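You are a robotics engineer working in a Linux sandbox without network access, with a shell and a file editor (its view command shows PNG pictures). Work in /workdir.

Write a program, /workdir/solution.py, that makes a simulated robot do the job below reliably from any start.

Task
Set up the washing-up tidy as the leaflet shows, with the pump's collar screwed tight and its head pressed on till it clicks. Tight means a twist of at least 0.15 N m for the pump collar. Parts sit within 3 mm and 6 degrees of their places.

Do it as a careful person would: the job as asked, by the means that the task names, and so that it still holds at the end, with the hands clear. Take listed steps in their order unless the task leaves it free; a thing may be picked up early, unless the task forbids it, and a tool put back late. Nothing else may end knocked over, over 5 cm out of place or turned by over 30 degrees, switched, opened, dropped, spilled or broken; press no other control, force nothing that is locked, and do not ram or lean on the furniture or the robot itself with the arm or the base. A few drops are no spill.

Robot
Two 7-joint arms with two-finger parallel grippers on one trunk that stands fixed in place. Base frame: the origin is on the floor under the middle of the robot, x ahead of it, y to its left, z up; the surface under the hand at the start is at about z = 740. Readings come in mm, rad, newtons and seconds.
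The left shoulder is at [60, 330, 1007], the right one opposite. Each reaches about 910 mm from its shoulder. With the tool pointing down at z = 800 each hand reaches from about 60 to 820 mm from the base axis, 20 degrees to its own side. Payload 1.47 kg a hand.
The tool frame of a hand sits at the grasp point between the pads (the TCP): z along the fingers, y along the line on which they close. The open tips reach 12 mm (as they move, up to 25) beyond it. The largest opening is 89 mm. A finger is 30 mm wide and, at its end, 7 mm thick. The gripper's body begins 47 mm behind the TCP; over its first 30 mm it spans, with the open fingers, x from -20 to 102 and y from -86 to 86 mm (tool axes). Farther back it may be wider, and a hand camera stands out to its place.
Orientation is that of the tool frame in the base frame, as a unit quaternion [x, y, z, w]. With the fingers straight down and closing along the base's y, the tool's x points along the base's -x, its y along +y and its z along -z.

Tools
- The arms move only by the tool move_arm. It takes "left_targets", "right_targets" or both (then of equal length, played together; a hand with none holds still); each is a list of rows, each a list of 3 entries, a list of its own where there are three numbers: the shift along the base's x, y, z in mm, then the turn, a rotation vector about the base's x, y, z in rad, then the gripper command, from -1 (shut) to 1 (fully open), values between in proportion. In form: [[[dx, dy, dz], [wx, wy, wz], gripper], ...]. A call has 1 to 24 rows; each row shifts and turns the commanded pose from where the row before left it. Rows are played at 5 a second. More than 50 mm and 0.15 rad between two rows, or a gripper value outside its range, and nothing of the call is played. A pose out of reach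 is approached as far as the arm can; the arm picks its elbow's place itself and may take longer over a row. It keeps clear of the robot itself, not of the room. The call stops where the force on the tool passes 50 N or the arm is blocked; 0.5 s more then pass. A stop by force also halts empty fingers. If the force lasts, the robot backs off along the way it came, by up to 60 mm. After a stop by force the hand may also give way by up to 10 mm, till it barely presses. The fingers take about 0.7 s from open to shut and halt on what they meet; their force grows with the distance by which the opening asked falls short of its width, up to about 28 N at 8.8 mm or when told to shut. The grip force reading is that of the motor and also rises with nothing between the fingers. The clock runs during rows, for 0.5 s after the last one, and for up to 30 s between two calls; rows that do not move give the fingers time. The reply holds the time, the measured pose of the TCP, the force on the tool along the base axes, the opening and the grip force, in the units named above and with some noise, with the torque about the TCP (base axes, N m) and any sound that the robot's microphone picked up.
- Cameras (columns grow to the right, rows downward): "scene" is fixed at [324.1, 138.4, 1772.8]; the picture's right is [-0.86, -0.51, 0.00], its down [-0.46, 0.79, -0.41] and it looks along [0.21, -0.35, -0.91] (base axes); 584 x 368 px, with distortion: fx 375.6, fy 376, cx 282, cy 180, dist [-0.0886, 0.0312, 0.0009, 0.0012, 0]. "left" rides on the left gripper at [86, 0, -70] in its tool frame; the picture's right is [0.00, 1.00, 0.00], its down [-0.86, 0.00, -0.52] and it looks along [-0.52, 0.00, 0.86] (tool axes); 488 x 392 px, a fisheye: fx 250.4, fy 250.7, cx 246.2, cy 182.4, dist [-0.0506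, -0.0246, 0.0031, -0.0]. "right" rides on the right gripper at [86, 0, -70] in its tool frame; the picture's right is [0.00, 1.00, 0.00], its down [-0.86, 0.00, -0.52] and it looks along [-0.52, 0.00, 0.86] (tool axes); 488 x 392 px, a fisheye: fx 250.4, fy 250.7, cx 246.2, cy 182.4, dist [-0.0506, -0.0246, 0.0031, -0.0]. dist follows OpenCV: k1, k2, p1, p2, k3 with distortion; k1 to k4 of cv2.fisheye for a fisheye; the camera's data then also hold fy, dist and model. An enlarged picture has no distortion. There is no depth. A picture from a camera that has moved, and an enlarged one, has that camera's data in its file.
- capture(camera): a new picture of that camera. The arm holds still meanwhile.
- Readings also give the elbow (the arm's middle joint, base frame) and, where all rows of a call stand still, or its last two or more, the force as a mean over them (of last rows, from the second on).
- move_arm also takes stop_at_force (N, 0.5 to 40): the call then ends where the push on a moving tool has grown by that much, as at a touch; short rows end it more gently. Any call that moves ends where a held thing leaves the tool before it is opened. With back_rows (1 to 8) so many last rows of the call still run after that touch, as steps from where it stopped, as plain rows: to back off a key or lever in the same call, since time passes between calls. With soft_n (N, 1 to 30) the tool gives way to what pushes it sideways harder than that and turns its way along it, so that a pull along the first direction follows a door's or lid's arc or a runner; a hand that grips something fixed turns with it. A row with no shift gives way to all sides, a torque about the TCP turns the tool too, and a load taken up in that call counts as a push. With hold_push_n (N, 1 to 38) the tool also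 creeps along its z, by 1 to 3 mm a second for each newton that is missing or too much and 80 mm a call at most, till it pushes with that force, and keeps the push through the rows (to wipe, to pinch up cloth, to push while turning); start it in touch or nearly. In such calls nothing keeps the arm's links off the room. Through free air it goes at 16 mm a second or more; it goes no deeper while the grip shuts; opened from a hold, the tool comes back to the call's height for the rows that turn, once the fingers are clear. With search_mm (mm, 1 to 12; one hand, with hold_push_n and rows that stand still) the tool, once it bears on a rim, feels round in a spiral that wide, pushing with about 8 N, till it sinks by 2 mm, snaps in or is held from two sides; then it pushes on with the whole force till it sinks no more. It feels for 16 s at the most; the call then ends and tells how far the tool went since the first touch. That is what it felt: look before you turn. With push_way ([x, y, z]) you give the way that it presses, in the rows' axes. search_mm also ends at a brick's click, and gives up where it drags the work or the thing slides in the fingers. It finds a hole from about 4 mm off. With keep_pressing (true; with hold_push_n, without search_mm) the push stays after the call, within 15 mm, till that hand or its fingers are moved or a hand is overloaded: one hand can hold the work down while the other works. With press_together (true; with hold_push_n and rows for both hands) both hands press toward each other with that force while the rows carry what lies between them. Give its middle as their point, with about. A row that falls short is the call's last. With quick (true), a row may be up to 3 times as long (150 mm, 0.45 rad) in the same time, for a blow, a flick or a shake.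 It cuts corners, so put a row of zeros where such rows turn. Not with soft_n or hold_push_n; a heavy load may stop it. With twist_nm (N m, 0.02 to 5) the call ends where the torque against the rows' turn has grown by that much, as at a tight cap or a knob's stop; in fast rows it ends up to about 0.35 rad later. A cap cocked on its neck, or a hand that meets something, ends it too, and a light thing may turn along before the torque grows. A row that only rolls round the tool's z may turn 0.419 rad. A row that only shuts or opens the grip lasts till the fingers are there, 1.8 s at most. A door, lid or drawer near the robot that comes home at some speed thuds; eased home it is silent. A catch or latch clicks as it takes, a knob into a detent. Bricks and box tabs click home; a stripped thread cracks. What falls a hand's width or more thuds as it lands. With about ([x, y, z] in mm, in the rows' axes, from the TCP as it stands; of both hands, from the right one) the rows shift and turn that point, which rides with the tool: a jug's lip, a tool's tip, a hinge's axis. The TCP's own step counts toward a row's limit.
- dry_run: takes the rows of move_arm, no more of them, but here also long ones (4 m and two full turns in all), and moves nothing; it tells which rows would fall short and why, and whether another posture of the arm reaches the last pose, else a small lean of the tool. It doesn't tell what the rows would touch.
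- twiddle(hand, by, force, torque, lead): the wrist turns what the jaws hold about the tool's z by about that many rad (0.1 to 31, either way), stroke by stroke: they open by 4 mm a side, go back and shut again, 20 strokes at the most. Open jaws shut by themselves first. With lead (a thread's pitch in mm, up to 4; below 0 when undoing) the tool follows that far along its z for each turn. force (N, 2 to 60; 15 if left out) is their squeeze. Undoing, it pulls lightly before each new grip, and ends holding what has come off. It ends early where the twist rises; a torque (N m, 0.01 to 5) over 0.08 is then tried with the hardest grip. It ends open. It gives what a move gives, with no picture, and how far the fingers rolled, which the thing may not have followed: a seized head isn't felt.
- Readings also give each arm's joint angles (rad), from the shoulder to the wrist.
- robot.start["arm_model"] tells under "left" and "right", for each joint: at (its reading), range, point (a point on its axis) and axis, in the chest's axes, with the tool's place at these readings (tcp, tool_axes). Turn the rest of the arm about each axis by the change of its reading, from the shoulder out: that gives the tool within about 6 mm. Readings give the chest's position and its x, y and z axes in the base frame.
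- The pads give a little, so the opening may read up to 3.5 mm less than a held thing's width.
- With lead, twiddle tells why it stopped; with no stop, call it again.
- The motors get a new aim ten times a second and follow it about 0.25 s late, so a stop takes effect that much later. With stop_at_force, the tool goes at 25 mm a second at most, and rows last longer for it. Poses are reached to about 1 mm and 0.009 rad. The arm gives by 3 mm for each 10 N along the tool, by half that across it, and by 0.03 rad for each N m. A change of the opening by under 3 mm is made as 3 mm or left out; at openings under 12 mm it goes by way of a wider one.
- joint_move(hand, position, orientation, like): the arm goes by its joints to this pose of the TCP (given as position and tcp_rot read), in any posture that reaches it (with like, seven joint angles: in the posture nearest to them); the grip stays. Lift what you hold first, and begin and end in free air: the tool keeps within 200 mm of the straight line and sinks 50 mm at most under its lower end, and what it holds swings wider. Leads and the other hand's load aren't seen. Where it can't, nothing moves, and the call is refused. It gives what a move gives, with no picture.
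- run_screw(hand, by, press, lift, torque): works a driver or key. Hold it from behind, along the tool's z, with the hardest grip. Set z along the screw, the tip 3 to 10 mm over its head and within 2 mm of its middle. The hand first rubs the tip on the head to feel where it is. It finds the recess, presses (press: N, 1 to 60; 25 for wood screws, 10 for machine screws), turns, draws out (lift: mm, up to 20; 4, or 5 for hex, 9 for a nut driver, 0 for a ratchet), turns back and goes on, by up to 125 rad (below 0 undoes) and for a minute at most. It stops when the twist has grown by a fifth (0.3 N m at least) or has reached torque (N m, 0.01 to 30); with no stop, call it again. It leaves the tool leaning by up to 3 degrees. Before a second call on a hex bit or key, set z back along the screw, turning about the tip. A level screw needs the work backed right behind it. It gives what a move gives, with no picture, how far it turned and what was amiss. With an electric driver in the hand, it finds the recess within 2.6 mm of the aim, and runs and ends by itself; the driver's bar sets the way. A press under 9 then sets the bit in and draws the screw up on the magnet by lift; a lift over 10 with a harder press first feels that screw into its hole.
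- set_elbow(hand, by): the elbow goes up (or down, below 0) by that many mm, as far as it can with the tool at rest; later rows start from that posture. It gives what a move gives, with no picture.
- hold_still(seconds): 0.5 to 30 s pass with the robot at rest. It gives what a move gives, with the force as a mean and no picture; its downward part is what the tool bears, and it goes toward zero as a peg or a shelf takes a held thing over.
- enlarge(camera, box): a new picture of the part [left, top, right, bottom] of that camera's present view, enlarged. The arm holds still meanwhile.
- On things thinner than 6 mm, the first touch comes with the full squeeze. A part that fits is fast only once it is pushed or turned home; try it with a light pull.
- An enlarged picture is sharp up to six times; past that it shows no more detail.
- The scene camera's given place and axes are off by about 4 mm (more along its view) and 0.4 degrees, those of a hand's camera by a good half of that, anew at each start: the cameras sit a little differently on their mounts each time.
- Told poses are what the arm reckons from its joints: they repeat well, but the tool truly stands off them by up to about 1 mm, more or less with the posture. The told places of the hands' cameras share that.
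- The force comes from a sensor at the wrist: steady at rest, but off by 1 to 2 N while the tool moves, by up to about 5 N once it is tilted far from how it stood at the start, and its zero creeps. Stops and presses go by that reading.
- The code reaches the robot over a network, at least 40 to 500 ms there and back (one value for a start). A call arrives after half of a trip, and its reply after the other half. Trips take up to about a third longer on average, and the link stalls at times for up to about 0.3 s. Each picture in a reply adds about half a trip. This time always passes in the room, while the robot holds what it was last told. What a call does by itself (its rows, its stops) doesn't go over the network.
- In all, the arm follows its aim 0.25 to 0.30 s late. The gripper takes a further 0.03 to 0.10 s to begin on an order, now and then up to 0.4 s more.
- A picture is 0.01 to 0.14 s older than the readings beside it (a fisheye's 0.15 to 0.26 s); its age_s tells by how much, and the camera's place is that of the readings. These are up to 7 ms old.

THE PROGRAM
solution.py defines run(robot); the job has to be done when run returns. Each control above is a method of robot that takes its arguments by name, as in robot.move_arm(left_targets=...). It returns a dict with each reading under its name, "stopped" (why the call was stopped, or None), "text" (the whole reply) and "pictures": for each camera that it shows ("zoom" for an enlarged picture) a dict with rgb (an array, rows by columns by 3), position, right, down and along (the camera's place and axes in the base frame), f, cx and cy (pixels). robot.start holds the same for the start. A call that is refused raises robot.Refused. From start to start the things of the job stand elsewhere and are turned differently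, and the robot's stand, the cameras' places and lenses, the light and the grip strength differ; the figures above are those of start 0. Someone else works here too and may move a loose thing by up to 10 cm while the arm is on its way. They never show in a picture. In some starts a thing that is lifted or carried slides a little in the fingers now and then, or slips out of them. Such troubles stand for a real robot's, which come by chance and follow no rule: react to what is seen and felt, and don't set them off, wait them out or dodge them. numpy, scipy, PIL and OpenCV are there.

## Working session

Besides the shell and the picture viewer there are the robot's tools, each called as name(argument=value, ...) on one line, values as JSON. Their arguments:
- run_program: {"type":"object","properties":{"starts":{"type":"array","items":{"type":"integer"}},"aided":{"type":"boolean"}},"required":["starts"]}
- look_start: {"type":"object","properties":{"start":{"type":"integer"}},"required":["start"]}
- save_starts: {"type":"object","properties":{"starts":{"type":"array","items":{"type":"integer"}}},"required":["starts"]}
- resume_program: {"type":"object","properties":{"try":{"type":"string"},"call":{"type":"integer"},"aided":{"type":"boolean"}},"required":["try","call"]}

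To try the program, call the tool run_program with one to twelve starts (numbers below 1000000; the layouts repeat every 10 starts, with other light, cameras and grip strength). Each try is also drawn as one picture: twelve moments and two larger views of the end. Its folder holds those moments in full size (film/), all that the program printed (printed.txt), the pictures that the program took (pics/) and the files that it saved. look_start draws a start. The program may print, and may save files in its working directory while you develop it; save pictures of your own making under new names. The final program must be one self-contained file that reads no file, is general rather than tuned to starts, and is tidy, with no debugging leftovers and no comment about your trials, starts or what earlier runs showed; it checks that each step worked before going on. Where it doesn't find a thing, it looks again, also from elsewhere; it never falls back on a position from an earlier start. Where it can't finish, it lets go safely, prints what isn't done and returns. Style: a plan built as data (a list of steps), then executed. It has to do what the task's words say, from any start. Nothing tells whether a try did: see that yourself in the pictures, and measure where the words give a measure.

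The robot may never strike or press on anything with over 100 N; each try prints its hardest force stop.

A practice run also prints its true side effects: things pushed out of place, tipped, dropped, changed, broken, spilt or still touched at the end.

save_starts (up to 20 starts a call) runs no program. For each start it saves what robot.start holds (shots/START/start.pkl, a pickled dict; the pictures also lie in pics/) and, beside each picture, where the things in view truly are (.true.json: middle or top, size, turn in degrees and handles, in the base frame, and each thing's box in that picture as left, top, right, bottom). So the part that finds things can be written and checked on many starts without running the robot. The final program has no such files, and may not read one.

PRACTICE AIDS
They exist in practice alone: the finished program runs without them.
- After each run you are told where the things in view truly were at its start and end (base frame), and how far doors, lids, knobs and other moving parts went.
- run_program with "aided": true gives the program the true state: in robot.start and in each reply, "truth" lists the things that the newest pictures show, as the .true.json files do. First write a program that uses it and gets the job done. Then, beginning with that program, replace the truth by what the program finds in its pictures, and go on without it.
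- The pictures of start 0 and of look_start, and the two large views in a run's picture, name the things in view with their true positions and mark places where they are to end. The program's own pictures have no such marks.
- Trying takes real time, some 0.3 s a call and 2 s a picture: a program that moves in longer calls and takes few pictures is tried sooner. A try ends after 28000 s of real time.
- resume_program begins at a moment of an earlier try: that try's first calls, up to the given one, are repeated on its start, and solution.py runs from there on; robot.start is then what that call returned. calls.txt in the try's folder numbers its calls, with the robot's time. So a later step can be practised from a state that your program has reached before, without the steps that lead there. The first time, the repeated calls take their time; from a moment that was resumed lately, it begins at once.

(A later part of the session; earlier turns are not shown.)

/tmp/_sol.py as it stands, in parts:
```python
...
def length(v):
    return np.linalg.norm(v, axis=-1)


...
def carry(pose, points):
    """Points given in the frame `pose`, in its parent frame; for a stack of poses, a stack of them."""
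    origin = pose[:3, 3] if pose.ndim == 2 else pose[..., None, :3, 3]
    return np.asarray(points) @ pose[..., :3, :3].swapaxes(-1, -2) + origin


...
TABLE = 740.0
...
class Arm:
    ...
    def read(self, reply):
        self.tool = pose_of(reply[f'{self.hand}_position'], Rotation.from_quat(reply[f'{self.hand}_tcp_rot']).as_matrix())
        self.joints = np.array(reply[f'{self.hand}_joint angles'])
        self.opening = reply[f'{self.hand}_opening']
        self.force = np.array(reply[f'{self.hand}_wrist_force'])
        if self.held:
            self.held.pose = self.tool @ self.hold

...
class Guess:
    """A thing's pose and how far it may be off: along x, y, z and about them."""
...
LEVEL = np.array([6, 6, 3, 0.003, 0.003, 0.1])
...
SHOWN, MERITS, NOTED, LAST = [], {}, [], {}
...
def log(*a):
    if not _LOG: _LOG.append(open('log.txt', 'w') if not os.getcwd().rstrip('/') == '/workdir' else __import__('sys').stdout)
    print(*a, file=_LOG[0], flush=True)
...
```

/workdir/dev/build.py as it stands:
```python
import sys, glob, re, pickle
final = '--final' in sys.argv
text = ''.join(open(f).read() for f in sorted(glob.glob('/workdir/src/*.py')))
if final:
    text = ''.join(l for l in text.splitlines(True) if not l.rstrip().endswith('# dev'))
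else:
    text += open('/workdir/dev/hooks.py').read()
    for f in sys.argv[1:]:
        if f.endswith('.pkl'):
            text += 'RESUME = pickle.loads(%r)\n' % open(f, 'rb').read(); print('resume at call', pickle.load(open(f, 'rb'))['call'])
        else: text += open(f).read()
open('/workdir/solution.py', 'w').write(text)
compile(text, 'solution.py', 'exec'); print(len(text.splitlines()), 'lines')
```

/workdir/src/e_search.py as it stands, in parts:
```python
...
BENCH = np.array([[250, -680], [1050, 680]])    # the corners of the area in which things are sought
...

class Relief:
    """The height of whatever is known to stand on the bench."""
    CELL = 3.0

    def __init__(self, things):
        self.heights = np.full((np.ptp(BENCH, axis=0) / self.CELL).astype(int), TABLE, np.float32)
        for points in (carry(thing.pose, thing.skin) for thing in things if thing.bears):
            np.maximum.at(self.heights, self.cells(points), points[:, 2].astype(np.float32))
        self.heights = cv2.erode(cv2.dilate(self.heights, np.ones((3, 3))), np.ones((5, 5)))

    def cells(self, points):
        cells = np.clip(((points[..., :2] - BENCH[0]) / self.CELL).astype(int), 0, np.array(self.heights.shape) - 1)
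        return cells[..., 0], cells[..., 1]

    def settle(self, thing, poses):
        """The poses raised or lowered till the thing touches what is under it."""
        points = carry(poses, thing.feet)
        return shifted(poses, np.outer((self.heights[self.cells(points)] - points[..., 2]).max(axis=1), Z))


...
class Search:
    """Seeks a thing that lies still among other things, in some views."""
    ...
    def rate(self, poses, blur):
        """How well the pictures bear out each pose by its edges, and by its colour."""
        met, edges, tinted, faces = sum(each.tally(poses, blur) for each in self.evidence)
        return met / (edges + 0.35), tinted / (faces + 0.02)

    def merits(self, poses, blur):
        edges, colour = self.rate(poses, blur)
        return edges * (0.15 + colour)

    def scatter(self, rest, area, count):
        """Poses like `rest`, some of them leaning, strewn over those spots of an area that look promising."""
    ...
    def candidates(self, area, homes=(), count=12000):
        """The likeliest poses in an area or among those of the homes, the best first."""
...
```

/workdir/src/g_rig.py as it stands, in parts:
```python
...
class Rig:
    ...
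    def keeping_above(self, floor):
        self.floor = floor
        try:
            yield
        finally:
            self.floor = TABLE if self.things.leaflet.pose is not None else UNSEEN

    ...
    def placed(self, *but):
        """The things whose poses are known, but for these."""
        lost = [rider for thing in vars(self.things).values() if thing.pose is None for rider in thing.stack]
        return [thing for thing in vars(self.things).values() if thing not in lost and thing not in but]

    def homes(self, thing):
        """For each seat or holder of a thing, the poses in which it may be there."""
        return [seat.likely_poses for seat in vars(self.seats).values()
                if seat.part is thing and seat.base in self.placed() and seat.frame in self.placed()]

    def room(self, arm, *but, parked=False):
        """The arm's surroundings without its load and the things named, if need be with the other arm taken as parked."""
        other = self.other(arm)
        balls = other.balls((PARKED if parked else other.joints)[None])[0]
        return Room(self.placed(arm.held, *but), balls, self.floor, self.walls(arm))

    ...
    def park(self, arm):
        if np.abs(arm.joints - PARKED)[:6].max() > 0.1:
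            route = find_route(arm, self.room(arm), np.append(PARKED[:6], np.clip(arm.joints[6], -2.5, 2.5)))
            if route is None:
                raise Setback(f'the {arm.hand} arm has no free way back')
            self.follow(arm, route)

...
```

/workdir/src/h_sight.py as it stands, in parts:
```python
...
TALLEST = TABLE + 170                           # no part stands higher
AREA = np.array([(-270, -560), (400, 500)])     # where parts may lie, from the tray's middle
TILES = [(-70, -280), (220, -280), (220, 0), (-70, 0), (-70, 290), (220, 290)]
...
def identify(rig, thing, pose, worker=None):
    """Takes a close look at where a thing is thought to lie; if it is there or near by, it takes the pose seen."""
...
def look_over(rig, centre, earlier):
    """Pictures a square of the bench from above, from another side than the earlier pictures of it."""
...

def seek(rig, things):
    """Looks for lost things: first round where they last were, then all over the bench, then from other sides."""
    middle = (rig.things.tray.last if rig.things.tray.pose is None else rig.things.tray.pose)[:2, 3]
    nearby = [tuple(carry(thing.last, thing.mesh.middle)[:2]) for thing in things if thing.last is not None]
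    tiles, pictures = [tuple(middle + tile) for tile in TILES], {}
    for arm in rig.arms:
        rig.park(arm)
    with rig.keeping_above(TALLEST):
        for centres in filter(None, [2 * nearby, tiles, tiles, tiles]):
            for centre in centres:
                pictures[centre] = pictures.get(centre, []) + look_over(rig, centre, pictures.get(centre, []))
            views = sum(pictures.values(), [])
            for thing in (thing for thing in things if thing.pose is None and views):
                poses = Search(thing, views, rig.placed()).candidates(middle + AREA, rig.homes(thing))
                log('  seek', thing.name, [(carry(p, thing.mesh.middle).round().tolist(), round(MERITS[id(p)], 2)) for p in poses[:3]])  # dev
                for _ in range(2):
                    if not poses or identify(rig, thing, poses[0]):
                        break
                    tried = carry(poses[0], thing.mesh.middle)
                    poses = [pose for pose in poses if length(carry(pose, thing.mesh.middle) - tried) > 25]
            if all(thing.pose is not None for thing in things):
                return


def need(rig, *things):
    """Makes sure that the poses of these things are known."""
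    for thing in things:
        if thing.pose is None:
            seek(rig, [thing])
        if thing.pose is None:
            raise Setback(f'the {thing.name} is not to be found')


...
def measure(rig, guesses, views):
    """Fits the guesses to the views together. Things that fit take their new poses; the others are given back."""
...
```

View /tmp/see0.png

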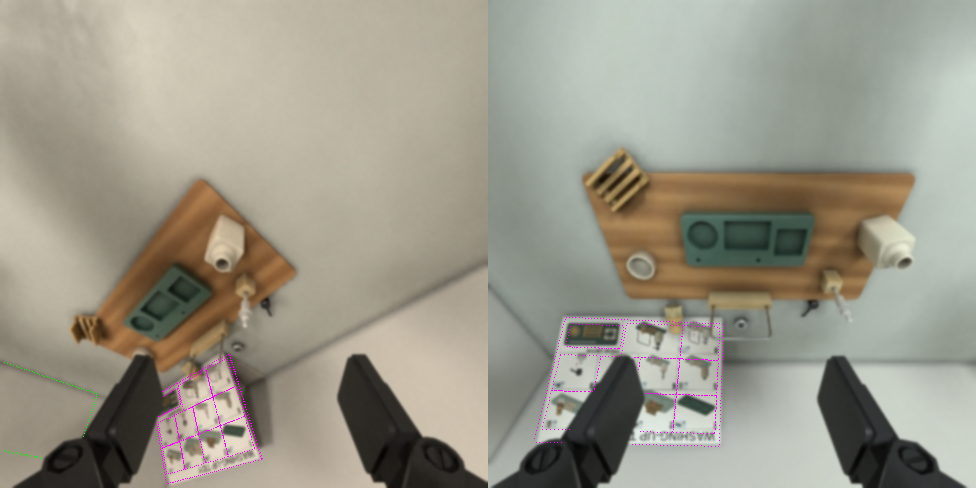

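View /tmp/see.png

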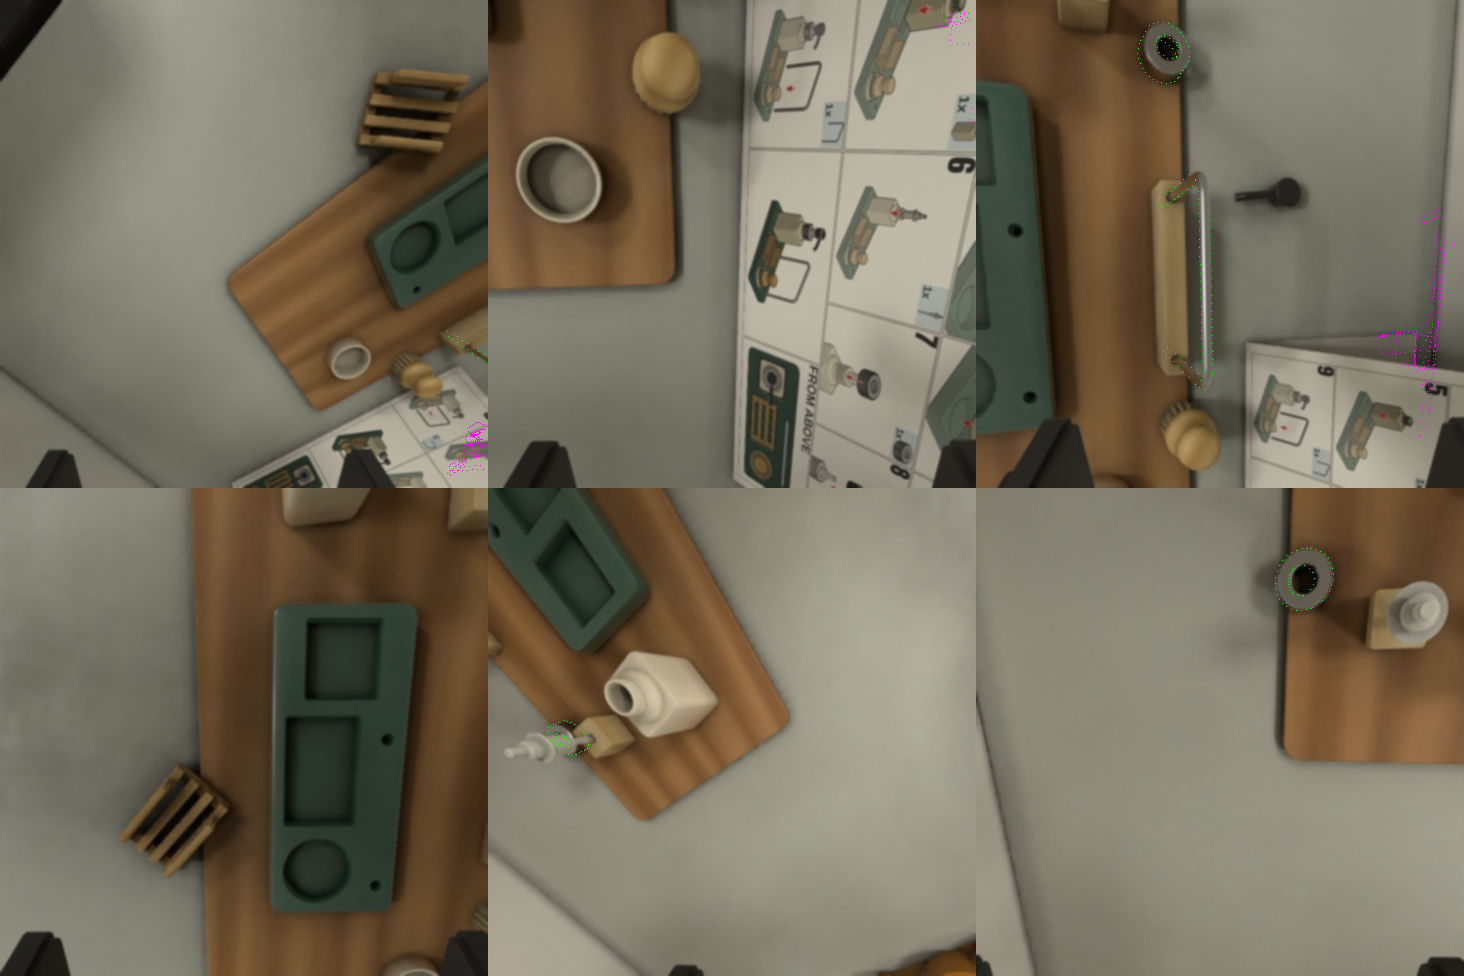

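```bash
cd /workdir && python3 - <<'E'
p='src/e_search.py'; s=open(p).read()
old=s[s.index("class Relief:"):s.index("    def cells(self")]
new='''class Relief:
    """The height of whatever is known to stand on the bench: of what can bear a thing, and of what is only in the way."""
    CELL = 3.0

    def __init__(self, things):
        self.heights, self.roofs = np.full((2, *(np.ptp(BENCH, axis=0) / self.CELL).astype(int)), TABLE, np.float32)
        for thing in things:
            points = carry(thing.pose, thing.skin)
            np.maximum.at(self.heights if thing.bears else self.roofs, self.cells(points), np.float32(points[:, 2]))
        self.heights, self.roofs = (cv2.erode(cv2.dilate(each, np.ones((3, 3))), np.ones((5, 5))) for each in (self.heights, self.roofs))

'''
s=s.replace(old,new)
s=s.replace("""        edges, colour = self.rate(poses, blur)
        return edges * (0.15 + colour)
""","""        edges, colour = self.rate(poses, blur)
        middles = carry(poses, self.thing.mesh.middle[None])[:, 0]
        return edges * (0.15 + colour) * (middles[:, 2] > self.relief.roofs[self.relief.cells(middles)])
""")
open(p,'w').write(s)

p='src/h_sight.py'; s=open(p).read()
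s=s.replace("AREA = np.array([(-270, -560), (400, 500)])","AREA = np.array([(-270, -560), (370, 500)])")
old=s[s.index("def seek(rig, things):"):s.index("def need(")]
new='''def seek(rig, things):
    """Looks for lost things: first round where they last were, then all over the bench, then from other sides."""
    middle = (rig.things.tray.last if rig.things.tray.pose is None else rig.things.tray.pose)[:2, 3]
    nearby = [tuple(carry(thing.last, thing.mesh.middle)[:2]) for thing in things if thing.last is not None]
    tiles, pictures = [tuple(middle + tile) for tile in TILES], {}
    for arm in rig.arms:
        rig.park(arm)
    with rig.keeping_above(TALLEST):
        for centres in filter(None, [2 * nearby, tiles, tiles, tiles]):
            for centre in centres:
                pictures[centre] = pictures.get(centre, []) + look_over(rig, centre, pictures.get(centre, []))
            views = sum(pictures.values(), [])
            if centres is tiles:
                measure(rig, [Guess(thing, thing.pose, LEVEL) for thing in (rig.things.board, rig.things.leaflet)], views)
            for thing in (thing for thing in things if thing.pose is None and views):
                poses = Search(thing, views, rig.placed()).candidates(middle + AREA, rig.homes(thing))
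                log('  seek', thing.name, [(carry(p, thing.mesh.middle).round().tolist(), round(MERITS[id(p)], 2)) for p in poses[:3]])  # dev
                poses = [seat.pose for seat in rig.seats_of(thing) if seat.base is rig.things.board and thing.last is None] + poses
                for _ in range(3):
                    if not poses or identify(rig, thing, poses[0]):
                        break
                    tried = carry(poses[0], thing.mesh.middle)
                    poses = [pose for pose in poses if length(carry(pose, thing.mesh.middle) - tried) > 25]
            if all(thing.pose is not None for thing in things):
                return


'''
s=s.replace(old,new)
open(p,'w').write(s)

p='src/g_rig.py'; s=open(p).read()
old=s[s.index("    def homes(self"):s.index("    def room(self")]
new='''    def seats_of(self, thing):
        """Those seats and holders of a thing whose places are known."""
        return [seat for seat in vars(self.seats).values() if seat.part is thing and {seat.base, seat.frame} <= set(self.placed())]

    def homes(self, thing):
        """For each of them, the poses in which it may be there."""
        return [seat.likely_poses for seat in self.seats_of(thing)]

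'''
s=s.replace(old,new); open(p,'w').write(s)
E
python3 dev/build.py
```

```text
1966 lines
```

run_program(starts=[1])

```text
start 1: the program ran to its end; ended at 1396 s after 565 calls; force stops 0; side effects: none; picture: runs/016_start1/film.png
truly, at the start (base frame, mm): sponge cradle middle [492.0, -235.0, 771.0], turned 97.0 degrees; brush dish middle [616.0, -205.0, 763.0], turned -90.0 degrees; palm brush middle [698.0, -176.0, 786.0], turned -84.0 degrees; square flask middle [585.0, 205.0, 810.0], turned -5.0 degrees; pump barrel middle [651.0, 195.0, 823.0], turned -90.0 degrees; cloth rail middle [704.0, 0.0, 823.0], turned -90.0 degrees; pump collar middle [742.0, 175.0, 749.0], turned 40.0 degrees; pump head middle [672.0, 29.0, 761.0], turned 88.0 degrees; tidy tray middle [561.0, 10.0, 762.0], turned -90.0 degrees; tidy parts board middle [586.0, 10.0, 767.0], turned -90.0 degrees
truly, at the end (base frame, mm): sponge cradle middle [548.0, 10.0, 780.0], turned 89.0 degrees; brush dish middle [549.0, -72.0, 772.0], turned -132.0 degrees; palm brush middle [549.0, -73.0, 800.0], turned -23.0 degrees; square flask middle [562.0, 92.0, 819.0], turned 0.0 degrees; pump barrel middle [562.0, 92.0, 843.0], turned -151.0 degrees; cloth rail middle [598.0, -25.0, 828.0], turned 90.0 degrees; pump collar middle [562.0, 92.0, 876.0], turned -129.0 degrees; pump head middle [562.0, 74.0, 914.0], turned -90.0 degrees
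set the brush dish into the round pocket: the brush dish does not get to its place
The washing-up tidy is set up.
```

```bash
cd /workdir && cut -c1-260 runs/016_start1/log.txt
```

```text
start
STEP 0 find the tray and the parts call 0 t None cpu 1
   [0] board mid [585.4   8.9 765.3] tilt 0.1 yaw -89.9 score 0.57 [0.59 0.57] share [1.   0.99] moved -1.0 
   [1] tray mid [563.8   9.4 759.6] tilt 0.5 yaw -91.8 score 0.56 [0.55 0.58] share [1. 1.] moved -1.0 
   [2] leaflet mid [ 823.1 -311.9  866.5] tilt 0.8 yaw -88.6 score 0.48 [0.52 0.45] share [0.72 0.86] moved -1.0 
   [3] tray mid [561.    9.7 760.9] tilt 0.1 yaw -90.2 score 0.59 [0.6  0.55 0.61 0.53 0.6  0.69] share [1. 1. 1. 1. 1. 1.] moved 3.1 
   mount [ 0.04 -0.32 -4.68 -0.15  0.07  0.08]
   mount [ 1.25  1.15 -0.99 -0.17 -0.2   0.06]
   [4] board mid [585.8  10.  765.5] tilt 0.1 yaw -90.2 score 0.60 [0.54 0.62 0.53 0.51 0.78 0.66] share [0.25 0.41 0.52 0.46 0.44 0.43] moved 1.1 
   [5] leaflet mid [ 821.5 -312.6  867.4] tilt 0.8 yaw -88.5 score 0.63 [0.   0.63 0.73 0.   0.   0.  ] share [0.   0.7  0.22 0.   0.   0.  ] moved 2.0 
  seek pump barrel [([651.0, 195.0, 822.0], np.float64(0.48)), ([823.0, -104.0, 750.0], np.float64(0.25))]
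   [6] pump barrel mid [650.1 194.9 823.9] tilt 0.1 yaw -89.6 score 0.75 [0.75 0.78] share [0.84 1.  ] moved -1.0 {t0 s0.75 g255 c0.95 | t0 s0.75 g255 c0.95}
  seek cloth rail [([704.0, -0.0, 822.0], np.float64(0.47)), ([697.0, -543.0, 789.0], np.float64(0.29)), ([662.0, -542.0, 801.0], np.float64(0.27))]
   [7] cloth rail mid [703.9  -1.1 820.8] tilt 2.7 yaw -90.2 score 0.73 [0.89 0.6 ] share [0.81 0.87] moved -1.0 {t3 s0.73 g271 c0.83 | t3 s0.73 g271 c0.83}
  seek flask [([584.0, 205.0, 809.0], np.float64(0.41)), ([765.0, -367.0, 769.0], np.float64(0.26)), ([763.0, -223.0, 769.0], np.float64(0.22))]
   [8] flask mid [584.9 205.1 809.1] tilt 0.2 yaw 175.0 score 0.65 [0.65 0.66] share [1. 1.] moved -1.0 {t0 s0.65 g384 c0.80 | t0 s0.65 g384 c0.93}
  seek sponge cradle [([490.0, -234.0, 771.0], np.float64(0.35)), ([507.0, -269.0, 775.0], np.float64(0.25)), ([507.0, -241.0, 771.0], np.float64(0.25))]
   [9] sponge cradle mid [ 491.  -234.6  769.3] tilt 0.0 yaw 97.4 score 0.46 [0.54 0.41] share [1. 1.] moved -1.0 {t0 s0.46 g575 c0.75 | t0 s0.46 g576 c0.75}
  seek palm brush [([698.0, -177.0, 785.0], np.float64(0.42))]
   [10] palm brush mid [ 698.  -176.2  785.1] tilt 0.0 yaw 116.1 score 0.59 [0.63 0.57] share [1. 1.] moved -1.0 {t0 s0.59 g204 c0.94 | t0 s0.58 g199 c0.90}
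  seek brush dish [([615.0, -206.0, 764.0], np.float64(0.56)), ([615.0, -206.0, 762.0], np.float64(0.54)), ([614.0, -212.0, 777.0], np.float64(0.32))]
   [11] brush dish mid [ 615.2 -205.2  761.7] tilt 180.0 yaw 1.3 score 0.89 [0.94 0.87] share [1. 1.] moved -1.0 {t180 s0.89 g239 c0.85 | t180 s0.89 g238 c0.85 | t0 s0.67 g263 c0.84}
  seek pump head [([672.0, 28.0, 761.0], np.float64(0.46)), ([675.0, 27.0, 758.0], np.float64(0.26)), ([749.0, -167.0, 753.0], np.float64(0.24))]
   [12] pump head mid [671.4  28.2 760. ] tilt 0.0 yaw 87.6 score 0.73 [0.67 0.8 ] share [1. 1.] moved -1.0 {t0 s0.73 g187 c0.60 | t0 s0.73 g187 c0.60 | t90 s0.32 g26 c0.58 | t90 s0.27 g9 c0.69}
  seek pump collar [([742.0, 174.0, 750.0], np.float64(0.5)), ([743.0, 175.0, 755.0], np.float64(0.36)), ([742.0, 176.0, 755.0], np.float64(0.36))]
   [13] pump collar mid [742.1 174.8 749. ] tilt 0.0 yaw 113.4 score 0.63 [0.62 0.66] share [1. 1.] moved -1.0 {t0 s0.63 g164 c0.99 | t0 s0.63 g167 c0.98 | t54 s0.37 g43 c0.95 | t180 s0.31 g47 c0.94 | t125 s0.31 g55 c0.94}
STEP 1 set the sponge cradle into the middle pocket call 86 t 157.7 cpu 49
  move sponge cradle right cost 0.1 w 52 flaw 0.0 final True | tilt 0 az -43 cam -83 -> tilt 0 az 0 cam 90 at [548.  10. 758.] up [0. 0. 1.]
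   [14] sponge cradle mid [ 491.6 -235.9  769.3] tilt 0.1 yaw 97.4 score 0.54 [0.57 0.52] share [1. 1.] moved 1.5 {t0 s0.54 g879 c0.81 | t0 s0.54 g881 c0.81 | t0 s0.54 g879 c0.81 | t0 s0.37 g372 c0.78 | t17 s0.29 g137 c0.86}
   gripped 51.9 of 52.0 off [-0.1 -0.1  0. ] force [-0.1 -0.2  0. ]
   [15] sponge cradle mid [ 490.3 -234.6  797.2] tilt 1.0 yaw 97.3 score 0.47 [0.51 0.45] share [0.82 0.97] moved 2.9 
  move sponge cradle right cost 1.2 w 52 flaw 0.0 final True | tilt 1 az 86 cam -83 -> tilt 1 az 138 cam -90 at [548.  10. 758.] up [0. 0. 1.]
   [16] sponge cradle mid [548.4   9.8 802.1] tilt 0.9 yaw 89.7 score 0.64 [0.74 0.57] share [0.96 0.97] moved 1.0 
   [17] tray mid [561.1  10.1 761.5] tilt 0.0 yaw -90.4 score 0.69 [0.74 0.71] share [0.29 0.34] moved 0.7 
   miss [ -0.    0.2 -22.9  -0.4  -0.8  -0.1]
   bears at [-0.2  0.   1.1  0.   0.3 -0.4] force [-0.2 -0.2  0.6]
   [18] sponge cradle mid [547.9  10.1 779.6] tilt 0.1 yaw 89.3 score 0.69 [0.74 0.67] share [0.87 0.89] moved 0.7 
   [19] tray mid [560.9  10.5 761.7] tilt 0.0 yaw -90.3 score 0.68 [0.71 0.7 ] share [0.36 0.22] moved 0.4 
   seated miss [ 0.   0.5 -0.2  0.1  0.1  0.5] True
STEP 2 set the brush dish into the round pocket call 117 t 213.0 cpu 63
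  move brush dish right cost 23.1 w 54 flaw 0.0 final False | tilt 30 az 91 cam -89 -> tilt 60 az 45 cam 45 at [487. 231. 776.] up [0.7 0.7 0. ]
   [20] brush dish mid [ 615.6 -205.1  761.8] tilt 179.9 yaw -89.3 score 0.83 [0.97 0.71] share [1. 1.] moved 0.4 {t180 s0.83 g209 c0.84 | t180 s0.83 g208 c0.86 | t0 s0.66 g232 c0.83}
   gripped 53.6 of 54.0 off [ 1.  -0.3  1.9] force [-0.5 -1.3  3.6]
   [21] brush dish mid [ 616.  -205.   786.8] tilt 178.8 yaw -95.7 score 0.65 [0.82 0.51] share [0.75 0.76] moved 2.1 
  move brush dish right cost 19.3 w 54 flaw 0.0 final False | tilt 30 az 90 cam -90 -> tilt 61 az 51 cam 31 at [487. 231. 776.] up [0.7 0.7 0. ]
   bears at [ 0.3  0.8  1.  -0.4  0.3 -0. ] force [ 0.9 -1.6 -0.3]
  move brush dish left cost 16.1 w 54 flaw 0.0 final False | tilt 15 az 45 cam 45 -> tilt 15 az -45 cam -45 at [ 486. -211.  775.] up [ 0.7 -0.7  0. ]
   [22] brush dish mid [493.9 244.2 775.8] tilt 89.9 yaw -133.9 score 0.84 [0.87 0.83] share [1. 1.] moved 4.4 {t90 s0.84 g235 c0.89 | t90 s0.83 g232 c0.91 | t90 s0.73 g214 c0.92 | t130 s0.48 g81 c0.92 | t139 s0.41 g58 c0.89}
   gripped 53.6 of 54.0 off [ 0.6 -0.8 -0.3] force [-0.5 -0.3  0. ]
   [23] brush dish mid [493.4 243.3 801.7] tilt 89.1 yaw 147.9 score 0.65 [0.92 0.57] share [0.36 0.87] moved 1.2 
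  move brush dish left cost 15.9 w 54 flaw 0.0 final False | tilt 15 az 47 cam 46 -> tilt 15 az -28 cam -47 at [ 486. -211.  775.] up [ 0.7 -0.7  0. ]
   bears at [ 0.2 -0.3  1.3 -0.2 -0.1 -0.2] force [ 0.  -0.4  0.5]
  move brush dish right cost 15.7 w 54 flaw 0.0 final False | tilt 0 az -62 cam -45 -> tilt 0 az -135 cam -45 at [ 486. -211.  775.] up [ 0.7 -0.7  0. ]
   [24] brush dish mid [ 491.  -223.4  775.6] tilt 89.8 yaw 134.0 score 0.75 [0.89 0.63] share [1. 1.] moved 5.5 {t90 s0.75 g211 c0.94 | t90 s0.79 g238 c0.95 | t90 s0.76 g216 c0.95 | t152 s0.39 g53 c0.95 | t150 s0.39 g49 c0.91}
   changed [-4.32 -3.33 -1.    0.   -0.   -0.01]
  move brush dish right cost 15.7 w 54 flaw 0.0 final False | tilt 0 az -46 cam -46 -> tilt 0 az -135 cam -45 at [ 486. -211.  775.] up [ 0.7 -0.7  0. ]
   [25] brush dish mid [ 491.2 -223.4  775.6] tilt 89.8 yaw 134.1 score 0.76 [0.9  0.65] share [1. 1.] moved 0.2 {t90 s0.76 g221 c0.95 | t90 s0.80 g242 c0.93 | t90 s0.77 g222 c0.95 | t149 s0.41 g57 c0.87 | t139 s0.28 g14 c0.95}
   gripped 52.8 of 54.0 off [-0.5 -0.1  0.3] force [ 0.2 -0.3  0.8]
   [26] brush dish mid [ 490.2 -222.8  801.7] tilt 87.0 yaw 133.3 score 0.59 [0.84 0.41] share [0.67 0.87] moved 1.8 
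  move brush dish right cost 15.7 w 54 flaw 0.0 final False | tilt 0 az -113 cam -46 -> tilt 3 az 136 cam -46 at [ 486. -211.  775.] up [ 0.7 -0.7  0. ]
   bears at [0.2 0.2 1.7 0.1 0.3 0.2] force [ 0.3 -0.2  0.9]
  move brush dish right cost 15.7 w 54 flaw 0.0 final False | tilt 0 az 165 cam 135 -> tilt 0 az -45 cam 135 at [ 486. -211.  775.] up [ 0.7 -0.7  0. ]
   [27] brush dish mid [ 495.6 -219.9  775.2] tilt 89.9 yaw -44.2 score 0.87 [0.86 0.92] share [0.83 1.  ] moved 1.8 {t90 s0.87 g200 c0.91 | t90 s0.87 g197 c0.90 | t90 s0.75 g228 c0.91 | t153 s0.34 g31 c0.89}
   gripped 52.4 of 54.0 off [-0.4 -0.1  0.3] force [-0.3  0.   0.2]
   [28] brush dish mid [ 495.3 -219.9  801.6] tilt 89.2 yaw -93.4 score 0.72 [0.74 0.73] share [0.49 0.65] moved 1.6 
  move brush dish right cost 15.7 w 54 flaw 0.0 final False | tilt 0 az -113 cam 135 -> tilt 1 az 91 cam 136 at [ 486. -211.  775.] up [ 0.7 -0.7  0. ]
   bears at [0.6 0.  1.7 0.3 0.2 0.1] force [-0.5 -0.3  0.7]
>>> set the brush dish into the round pocket: the brush dish does not get to its place
  move brush dish right cost 15.7 w 54 flaw 0.0 final False | tilt 0 az 121 cam 135 -> tilt 0 az -45 cam 135 at [ 486. -211.  775.] up [ 0.7 -0.7  0. ]
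   [29] brush dish mid [ 495.4 -220.1  775.3] tilt 89.9 yaw 45.7 score 0.76 [0.81 0.74] share [0.88 1.  ] moved 1.8 {t90 s0.86 g198 c0.90 | t90 s0.86 g198 c0.90 | t90 s0.76 g233 c0.91}
   changed [-0.33 -0.44 -1.66  0.28  0.3  -3.11]
  move brush dish left cost 12.2 w 54 flaw 0.5 final False | tilt 33 az -21 cam 127 -> tilt 60 az -45 cam -45 at [ 495. -220.  748.] up [0. 0. 1.]
   [30] brush dish mid [ 495.1 -219.9  775.6] tilt 90.0 yaw -134.5 score 0.81 [0.8  0.84] share [0.84 1.  ] moved 0.4 {t90 s0.81 g280 c0.97 | t90 s0.85 g200 c0.96 | t90 s0.80 g282 c0.95 | t90 s0.85 g200 c0.95 | t133 s0.47 g78 c0.88}
   gripped 53.2 of 54.0 off [-0.8 -0.   0.1] force [ 0.1 -0.1  2.2]
   [31] brush dish mid [ 494.2 -219.9  800.9] tilt 90.0 yaw -134.0 score 0.77 [0.72 0.84] share [0.81 0.9 ] moved 1.3 
  move brush dish left cost 10.4 w 54 flaw 0.5 final False | tilt 33 az -21 cam 127 -> tilt 60 az -59 cam -60 at [ 495. -220.  748.] up [0. 0. 1.]
   refused joint_move it found no way there; nothing moved
   bears at [ 0.7 -0.4  2.1  0.  -0.3 -0.3] force [0.2 0.1 0.5]
  move brush dish right cost 1.5 w 54 flaw 0.5 final True | tilt 0 az 8 cam -60 -> tilt 0 az 0 cam 90 at [548. -71. 759.] up [0. 0. 1.]
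   [32] brush dish mid [ 547.2 -202.6  762.1] tilt 0.1 yaw -176.6 score 0.66 [0.63 0.72] share [0.84 0.86] moved 54.3 {t0 s0.12 g-80 c0.23 | t180 s0.92 g202 c0.93 | t0 s0.66 g217 c0.87 | t146 s0.40 g45 c0.94}
   changed [51.36 17.58 -1.38 -0.    0.    1.11]
  move brush dish right cost 1.5 w 54 flaw 0.5 final True | tilt 0 az 94 cam 3 -> tilt 0 az 0 cam 90 at [548. -71. 759.] up [0. 0. 1.]
   [33] brush dish mid [ 547.4 -203.4  761.9] tilt 0.1 yaw -177.0 score 0.72 [0.79 0.69] share [0.77 1.  ] moved 0.8 {t0 s0.72 g262 c0.80 | t179 s0.89 g211 c0.93 | t0 s0.73 g266 c0.87}
   gripped 52.4 of 54.0 off [-0.2  0.6 -0.4] force [ 0.2 -0.5  0.3]
   [34] brush dish mid [ 547.1 -203.2  788.5] tilt 0.4 yaw -175.6 score 0.66 [0.74 0.63] share [0.59 0.87] moved 1.2 
  move brush dish right cost 2.2 w 54 flaw 0.5 final True | tilt 0 az 46 cam 3 -> tilt 1 az 165 cam 103 at [548. -71. 759.] up [0. 0. 1.]
   [35] brush dish mid [546.3 -71.  794.6] tilt 1.4 yaw -73.0 score 0.74 [0.71 0.78] share [0.62 0.87] moved 0.3 
   [36] tray mid [561.3   9.6 761.2] tilt 0.0 yaw -90.1 score 0.76 [0.87 0.79] share [0.17 0.13] moved 1.1 
   miss [  1.8  -1.1 -23.4   1.4  -0.1   0. ]
   bears at [ 0.6 -0.1  1.4  0.  -0.3 -0. ] force [ 0.1 -0.1  0.4]
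   [37] brush dish mid [548.9 -72.  772. ] tilt 0.6 yaw -72.7 score 0.80 [0.8  0.83] share [0.63 0.81] moved 0.7 
   [38] tray mid [561.7  10.  761.8] tilt 0.1 yaw -90.3 score 0.78 [0.89 0.8 ] share [0.18 0.2 ] moved 0.8 
   seated miss [-0.7  0.3 -0.2  0.6 -0.   0. ] True
STEP 3 stand the brush in its dish call 280 t 814.1 cpu 462
  move palm brush right cost 0.8 w 42 flaw 0.0 final True | tilt 0 az -74 cam -64 -> tilt 0 az 0 cam -90 at [549. -72. 764.] up [0. 0. 1.]
   [39] palm brush mid [ 697.3 -176.2  785.4] tilt 0.1 yaw 115.5 score 0.59 [0.64 0.56] share [0.98 1.  ] moved 0.7 {t0 s0.59 g197 c0.91 | t0 s0.60 g202 c0.94}
   gripped 42.0 of 42.0 off [0.5 0.3 0.5] force [-0.1 -0.2 -0.1]
   [40] palm brush mid [ 696.  -175.7  811.8] tilt 0.5 yaw 102.9 score 0.50 [0.62 0.43] share [0.67 0.91] moved 2.0 
  move palm brush right cost 1.5 w 42 flaw 0.0 final True | tilt 0 az -141 cam -65 -> tilt 1 az -103 cam -3 at [549. -72. 764.] up [0. 0. 1.]
   [41] palm brush mid [550.1 -70.9 830.7] tilt 0.6 yaw 163.1 score 0.59 [0.61 0.59] share [0.88 0.91] moved 1.2 
   [42] brush dish mid [548.3 -72.1 772.2] tilt 0.6 yaw -73.6 score 0.71 [0.74 0.71] share [0.49 0.44] moved 0.7 
   miss [ -2.1  -1.1 -30.7   0.3   0.5   0. ]
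   bears at [ 0.1 -0.3  0.8 -0.1 -0.3 -0. ] force [ 0.5 -0.2  0.1]
   [43] palm brush mid [548.7 -72.8 801.4] tilt 0.2 yaw 162.2 score 0.70 [0.72 0.71] share [0.82 0.86] moved 0.7 
   [44] brush dish mid [549.2 -72.2 771.4] tilt 0.6 yaw -73.6 score 0.71 [0.83 0.63] share [0.47 0.45] moved 1.2 
   seated miss [ 0.4  0.6 -2.1 -0.   0.2 -0. ] True
STEP 4 stand the flask in the square pocket call 314 t 899.7 cpu 497
  move flask left cost 0.0 w 52 flaw 0.0 final True | tilt 0 az -14 cam -5 -> tilt 0 az 0 cam 90 at [562.  92. 759.] up [0. 0. 1.]
   [45] flask mid [584.7 205.1 809.3] tilt 0.1 yaw 174.6 score 0.60 [0.65 0.57] share [1.   0.94] moved 0.2 {t0 s0.60 g326 c0.80 | t0 s0.60 g325 c0.93}
   gripped 51.9 of 52.0 off [ 0.  -0.2 -0.3] force [-0.1 -0.4  0. ]
   [46] flask mid [584.2 205.2 835.3] tilt 0.2 yaw 174.4 score 0.55 [0.63 0.48] share [0.85 0.8 ] moved 0.6 
  move flask left cost 0.0 w 52 flaw 0.0 final True | tilt 0 az 132 cam -5 -> tilt 0 az 154 cam -0 at [562.  92. 759.] up [0. 0. 1.]
   [47] flask mid [563.2  91.5 843.7] tilt 0.1 yaw -179.8 score 0.60 [0.62 0.59] share [0.86 0.9 ] moved 0.8 
   [48] tray mid [560.3   9.5 761.3] tilt 0.1 yaw -90.1 score 0.74 [0.78 0.79] share [0.11 0.36] moved 1.6 
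   miss [ -2.7   0.  -25.4  -0.   -0.1  -0.3]
   bears at [ 0.2  0.   0.8  0.  -0.   0.2] force [ 0.7 -0.3 -2.2]
   [49] flask mid [560.1  91.4 819. ] tilt 0.2 yaw 179.8 score 0.57 [0.59 0.58] share [0.81 1.  ] moved 0.6 
   [50] tray mid [560.5   9.6 760.7] tilt 0.1 yaw -90.5 score 0.72 [0.75 0.85] share [0.13 0.13] moved 0.6 
   seated miss [ 0.9  0.1 -1.3 -0.1  0.1 -0.3] True
STEP 5 hang the pump barrel in the flask call 345 t 954.1 cpu 507
  move pump barrel left cost 0.3 w 15 flaw 0.0 final True | tilt 0 az -165 cam -30 -> tilt 0 az 0 cam 90 at [560.  91. 774.] up [0. 0. 1.]
   [51] pump barrel mid [650.7 195.1 823.8] tilt 0.1 yaw 149.8 score 0.70 [0.7  0.72] share [0.84 0.88] moved 0.7 {t0 s0.70 g246 c0.92 | t0 s0.69 g245 c0.92}
   gripped 14.8 of 15.0 off [ 0. -0.  1.] force [ 0.1  0.  -0.1]
   [52] pump barrel mid [650.5 195.2 879.1] tilt 0.2 yaw 149.4 score 0.68 [0.73 0.67] share [0.62 0.68] moved 0.8 
  move pump barrel left cost 0.2 w 15 flaw 0.0 final True | tilt 0 az 48 cam -30 -> tilt 0 az -74 cam -90 at [560.  91. 774.] up [0. 0. 1.]
   [53] pump barrel mid [560.9  90.5 957.8] tilt 0.4 yaw 86.9 score 0.68 [0.67 0.71] share [0.63 0.69] moved 0.5 
   [54] flask mid [560.6  91.6 819. ] tilt 0.3 yaw 180.0 score 0.51 [0.49 0.54] share [0.66 0.82] moved 0.6 
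   miss [  -0.2    0.7 -114.3   -0.3    0.1    0. ]
   bears at [ 0.1  0.3  1.1  0.   0.2 -0. ] force [0. 0. 0.]
   [55] pump barrel mid [561.   92.2 843.6] tilt 0.2 yaw 86.2 score 0.69 [0.58 0.81] share [0.58 0.72] moved 1.1 
   [56] flask mid [560.5  92.  819.6] tilt 0.3 yaw -179.9 score 0.55 [0.57 0.56] share [0.64 0.74] moved 0.8 
   seated miss [-0.6 -0.   0.5  0.1  0.2 -0. ] True
STEP 6 screw the collar on tight call 377 t 1011.7 cpu 516
  move pump collar left cost 1.6 w 36 flaw 0.7 final True | tilt 0 az 152 cam -7 -> tilt 0 az 0 cam -150 at [561.  92. 867.] up [0. 0. 1.]
   [57] pump collar mid [741.9 174.9 749. ] tilt 0.0 yaw 173.3 score 0.60 [0.67 0.57] share [0.67 1.  ] moved 0.3 {t0 s0.60 g125 c0.84 | t0 s0.60 g125 c0.90 | t88 s0.35 g20 c0.82 | t180 s0.35 g58 c0.89 | t90 s0.38 g44 c0.82}
   gripped 36.0 of 35.5 off [0.4 0.3 0.5] force [-0.2 -0.2 -0.1]
   [58] pump collar mid [742.  174.8 774.3] tilt 2.2 yaw 173.8 score 0.66 [0.69 0.66] share [0.55 0.9 ] moved 0.4 
  move pump collar left cost 0.4 w 36 flaw 0.7 final True | tilt 0 az -79 cam -7 -> tilt 2 az 121 cam 14 at [561.  92. 867.] up [0. 0. 1.]
   [59] pump collar mid [561.3  91.3 930.4] tilt 2.2 yaw -166.6 score 0.64 [0.61 0.69] share [0.78 0.9 ] moved 0.7 
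   [60] pump barrel mid [561.   92.1 843.7] tilt 0.2 yaw 87.2 score 0.71 [0.75 0.71] share [0.56 0.57] moved 0.1 
   miss [ -0.1   0.5 -54.2  -1.7  -1.5   0. ]
   bears at [ 0.1 -0.6  7.2 -0.2 -0.1 -0. ] force [-0.1 -0.2  0.2]
   [61] pump collar mid [560.9  91.8 883.2] tilt 1.0 yaw -167.4 score 0.56 [0.55 0.59] share [0.66 0.7 ] moved 0.5 
   [62] pump barrel mid [561.1  91.8 843.8] tilt 0.2 yaw 87.4 score 0.77 [0.8  0.83] share [0.26 0.29] moved 0.3 
   seated miss [-0.   0.  -6.9  0.1  1.   0. ] True
   [63] pump collar mid [560.3  91.9 882.3] tilt 4.1 yaw -165.5 score 0.56 [0.53 0.6 ] share [0.35 0.65] moved 1.1 
   [64] pump barrel mid [561.6  91.7 844.1] tilt 0.2 yaw 87.6 score 0.71 [0.   0.78] share [0.   0.29] moved 0.6 
   seated miss [ 0.5 -0.3 -5.7 -0.7  4.1  0. ] True
   gripped 35.6 of 35.5 off [0.1 0.2 0.8] force [ 0.4 -0.1 -0.2]
   ! call 419 t 1145 twiddle  the twist at the wrist rose to the torque asked for   fingers rolled: 16.057 strokes: 8
   [65] pump collar mid [560.9  92.1 875.5] tilt 1.5 yaw -163.4 score 0.56 [0.59 0.55] share [0.63 0.68] moved 1.2 
   [66] pump barrel mid [561.   91.6 843.4] tilt 0.2 yaw 87.1 score 0.62 [0.59 0.7 ] share [0.28 0.32] moved 0.9 
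   seated miss [-0.1 -0.6  0.4 -1.3  0.8 -0. ] True
STEP 7 press the pump head on till it clicks call 425 t 1151.0 cpu 526
  move pump head left cost 18.1 w 7 flaw 6.0 final False | tilt 33 az 26 cam -85 -> tilt 33 az -152 cam 98 at [517. 258. 749.] up [0. 0. 1.]
   [67] pump head mid [671.3  28.7 759.9] tilt 0.0 yaw 87.8 score 0.70 [0.67 0.74] share [0.98 1.  ] moved 0.5 {t0 s0.70 g172 c0.71 | t0 s0.69 g172 c0.71 | t90 s0.30 g18 c0.67 | t93 s0.35 g34 c0.60}
   ! call 436 t 1182 move_arm 5 stopped in row 8 (left hand): the force on the tool changed by as much as was asked; the commanded pose now lies on the row's line, as far along as th  
   gripped 6.9 of 6.6 off [-0.9 -1.2  2.2] force [0.  0.2 0. ]
   [68] pump head mid [670.2  28.7 786.3] tilt 0.6 yaw 86.6 score 0.63 [0.55 0.72] share [0.64 0.77] moved 1.6 
  move pump head left cost 8.2 w 7 flaw 6.0 final False | tilt 33 az 26 cam -85 -> tilt 33 az -151 cam 99 at [517. 258. 749.] up [0. 0. 1.]
   bears at [ 0.6 -0.4  1.1  0.1  0.   0.1] force [0.2 0.1 0.3]
  move pump head left cost 0.1 w 24 flaw 0.0 final True | tilt 0 az 91 cam 120 -> tilt 0 az 0 cam 120 at [561.  92. 903.] up [0. 0. 1.]
   [69] pump head mid [516.8 239.9 760.2] tilt 0.0 yaw -89.7 score 0.77 [0.81 0.76] share [0.85 0.92] moved 0.6 {t0 s0.77 g183 c0.72 | t0 s0.77 g182 c0.72 | t0 s0.77 g183 c0.72 | t0 s0.62 g101 c0.62 | t86 s0.36 g35 c0.62}
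   gripped 23.7 of 23.5 off [-0.3  0.5  0.3] force [ 0.3  0.  -0.1]
   [70] pump head mid [517.5 239.7 786.7] tilt 0.7 yaw -88.6 score 0.79 [0.79 0.83] share [0.62 0.6 ] moved 1.1 
  move pump head left cost 0.0 w 24 flaw 0.0 final True | tilt 1 az -83 cam 120 -> tilt 1 az -105 cam 118 at [561.  92. 903.] up [0. 0. 1.]
   [71] pump head mid [561.   74.1 932.3] tilt 0.4 yaw -90.0 score 0.77 [0.76 0.83] share [0.78 0.62] moved 0.4 
   [72] pump barrel mid [561.5  91.3 843.8] tilt 0.2 yaw 88.1 score 0.69 [0.66 0.78] share [0.26 0.32] moved 0.8 
   miss [  0.4  -0.1 -17.9   0.4  -0.1  -0.5]
   ! call 478 t 1263 move_arm 6 stopped in row 4 (left hand): the force on the tool changed by as much as was asked; the commanded pose now lies on the row's line, as far along as th  
   bears at [ 0.9  0.3  7.9 -0.4 -0.  -0. ] force [-0.8  0.6  1.3]
   push [ 0.  -0.4 -0.7] [-0.5  0.7  3.4] 0
   push [ 0.4  0.2 -2.4] [-1.   0.8  5.7] 0
   push [ 0.1 -0.1 -3.2] [-1.   1.2  8.2] 0
   push [ 0.2 -0.1 -3.6] [-1.7  1.7 11.1] 0
   push [ 0.6 -0.2 -4.1] [-2.6  2.2 14.5] 0
   ! call 484 t 1271 move_arm   HEARD  snap
   push [ 0.3 -0.4 -8.6] [-2.4  1.7 13.4] 1
   ease [-0.7 -0.2 -8.6] [ 1.8 -1.3  3. ]
   [73] pump head mid [562.1  73.9 913.9] tilt 0.5 yaw -90.7 score 0.85 [0.87 0.85] share [1.   0.96] moved 0.9 
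   [74] pump barrel mid [562.3  91.3 844. ] tilt 0.2 yaw 88.6 score 0.63 [0.72 0.69] share [0.12 0.14] moved 0.8 
   seated miss [-0.1  0.1  0.6 -0.  -0.5  0.2] True
STEP 8 point the spout at the cradle call 490 t 1277.5 cpu 562
STEP 9 stand the cloth rail in its holes call 490 t 1277.5 cpu 562
  move cloth rail left cost 0.4 w 6 flaw 0.0 final True | tilt 15 az -10 cam 90 -> tilt 15 az -0 cam 90 at [597. -26. 758.] up [0. 0. 1.]
   [75] cloth rail mid [703.7  -0.3 822.4] tilt 0.1 yaw -90.2 score 0.63 [0.75 0.51] share [0.78 0.67] moved 1.8 {t0 s0.63 g282 c0.76 | t0 s0.62 g281 c0.75}
   gripped 6.0 of 6.0 off [-0.1 -0.5  0.4] force [ 0.1  0.4 -0.2]
   [76] cloth rail mid [703.7  -0.  877. ] tilt 0.3 yaw -90.4 score 0.67 [0.75 0.59] share [0.84 0.59] moved 0.5 
  move cloth rail left cost 0.2 w 6 flaw 0.0 final True | tilt 15 az -0 cam 90 -> tilt 15 az -0 cam 90 at [597. -26. 758.] up [0. 0. 1.]
   [77] cloth rail mid [597.4 -25.5 850.4] tilt 0.0 yaw -90.4 score 0.59 [0.58 0.63] share [0.88 0.59] moved 0.1 
   [78] tray mid [561.4   9.8 761.3] tilt 0.0 yaw -90.5 score 0.50 [0.42 0.62] share [0.51 0.48] moved 1.1 
   miss [  0.8   0.  -22.8   0.   -0.   -0.1]
   bears at [ 0.4  0.5 -0.3 -0.2  0.   0. ] force [0.8 0.2 0.2]
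   [79] cloth rail mid [596.5 -26.3 827.2] tilt 7.9 yaw -90.2 score 0.54 [0.42 0.74] share [0.91 0.67] moved 2.3 
   [80] tray mid [561.    9.8 761.3] tilt 0.1 yaw -90.2 score 0.44 [0.43 0.49] share [0.52 0.38] moved 0.4 
   seated miss [-8.1  1.8 -0.3  0.7  7.9 -0. ] False
  move cloth rail left cost 0.1 w 6 flaw 0.0 final True | tilt 8 az -5 cam 90 -> tilt 0 az 0 cam 90 at [598. -25. 758.] up [0. 0. 1.]
   [81] cloth rail mid [592.8 -25.2 827.3] tilt 4.7 yaw -90.2 score 0.70 [0.62 0.81] share [0.92 0.94] moved 3.9 {t5 s0.70 g374 c0.72 | t126 s0.26 g-15 c0.70 | t104 s0.27 g-1 c0.68 | t94 s0.26 g-2 c0.54 | t98 s0.22 g-36 c0.59}
   gripped 6.0 of 6.0 off [-0.4 -0.6 -0.1] force [ 0.6  0.  -0.5]
   [82] cloth rail mid [592.  -24.7 862.9] tilt 4.4 yaw -90.3 score 0.68 [0.63 0.79] share [0.9  0.65] moved 0.9 
  move cloth rail left cost 0.0 w 6 flaw 0.0 final True | tilt 4 az -2 cam 90 -> tilt 0 az 2 cam -90 at [598. -25. 758.] up [0. 0. 1.]
   [83] cloth rail mid [597.3 -25.3 850.8] tilt 0.7 yaw 89.4 score 0.71 [0.62 0.86] share [0.92 0.67] moved 0.6 
   [84] tray mid [560.8   9.7 760.9] tilt 0.1 yaw -90.2 score 0.61 [0.59 0.65] share [0.45 0.54] moved 0.5 
   miss [  0.1   0.7 -23.6   0.7   0.2   0.4]
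   bears at [ 0.8  0.3  0.   0.1 -0.2  0.1] force [ 0.3 -0.1 -0.2]
   [85] cloth rail mid [597.7 -25.  827. ] tilt 0.3 yaw 89.9 score 0.77 [0.65 0.91] share [0.9  0.96] moved 1.1 
   [86] tray mid [560.6  10.2 760.8] tilt 0.1 yaw -90.1 score 0.55 [0.55 0.57] share [0.49 0.64] moved 0.5 
   seated miss [-0.3  0.3  0.2  0.2  0.1 -0. ] True
STEP 10 check that all still sits call 553 t 1379.5 cpu 582
   [87] cloth rail mid [597.8 -25.5 827.6] tilt 0.2 yaw 89.9 score 0.59 [0.64 0.55] share [0.91 0.85] moved 0.8 
   [88] pump head mid [559.8  77.6 913.1] tilt 0.5 yaw -90.6 score 0.65 [0.67 0.  ] share [1. 0.] moved 3.4 
   [89] flask mid [561.7  92.6 819.5] tilt 0.4 yaw -179.8 score 0.58 [0.57 0.63] share [0.51 0.57] moved 1.7 
   [90] palm brush mid [548.4 -73.  800. ] tilt 0.2 yaw 162.3 score 0.64 [0.49 0.76] share [0.63 0.93] moved 0.9 
   [91] brush dish mid [547.9 -72.6 771.7] tilt 0.7 yaw -72.7 score 0.66 [0.58 0.75] share [0.38 0.56] moved 1.2 
   [92] sponge cradle mid [547.7   9.6 779.8] tilt 0.3 yaw 89.3 score 0.55 [0.43 0.66] share [0.75 0.9 ] moved 1.1 
   [93] tray mid [560.6   9.5 761.2] tilt 0.3 yaw -90.2 score 0.61 [0.56 0.69] share [0.54 0.64] moved 0.8 
   final sponge cradle [-0.2 -0.  -1.   0.1  0.3  0.4] True False
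   final brush dish [-0.7  0.3 -0.3  0.7 -0.   0. ] True False
   final palm brush [-0.5  0.5 -0.5  0.2  0.1  0. ] True False
   final flask [-1.2 -1.  -1.6  0.1  0.4 -0.5] True False
   final pump head [ 3.3 -2.7  1.3  0.2 -0.5  0.3] False False
   final cloth rail [-0.3  0.1  0.   0.2 -0.1 -0.1] True False
   [94] pump head mid [561.7  73.4 914.3] tilt 0.8 yaw -90.4 score 0.88 [0.89 0.89] share [1. 1.] moved 4.8 
   [95] pump barrel mid [562.2  90.6 844.7] tilt 0.4 yaw 89.1 score 0.56 [0.58 0.68] share [0.12 0.1 ] moved 2.1 
   seated miss [ 0.1  0.1  1.   0.2 -0.7  0.2] True
STEP 11 draw the hands back call 562 t 1389.8 cpu 585
>>> The washing-up tidy is set up.
END call 564 t 1395.5 cpu 585
```

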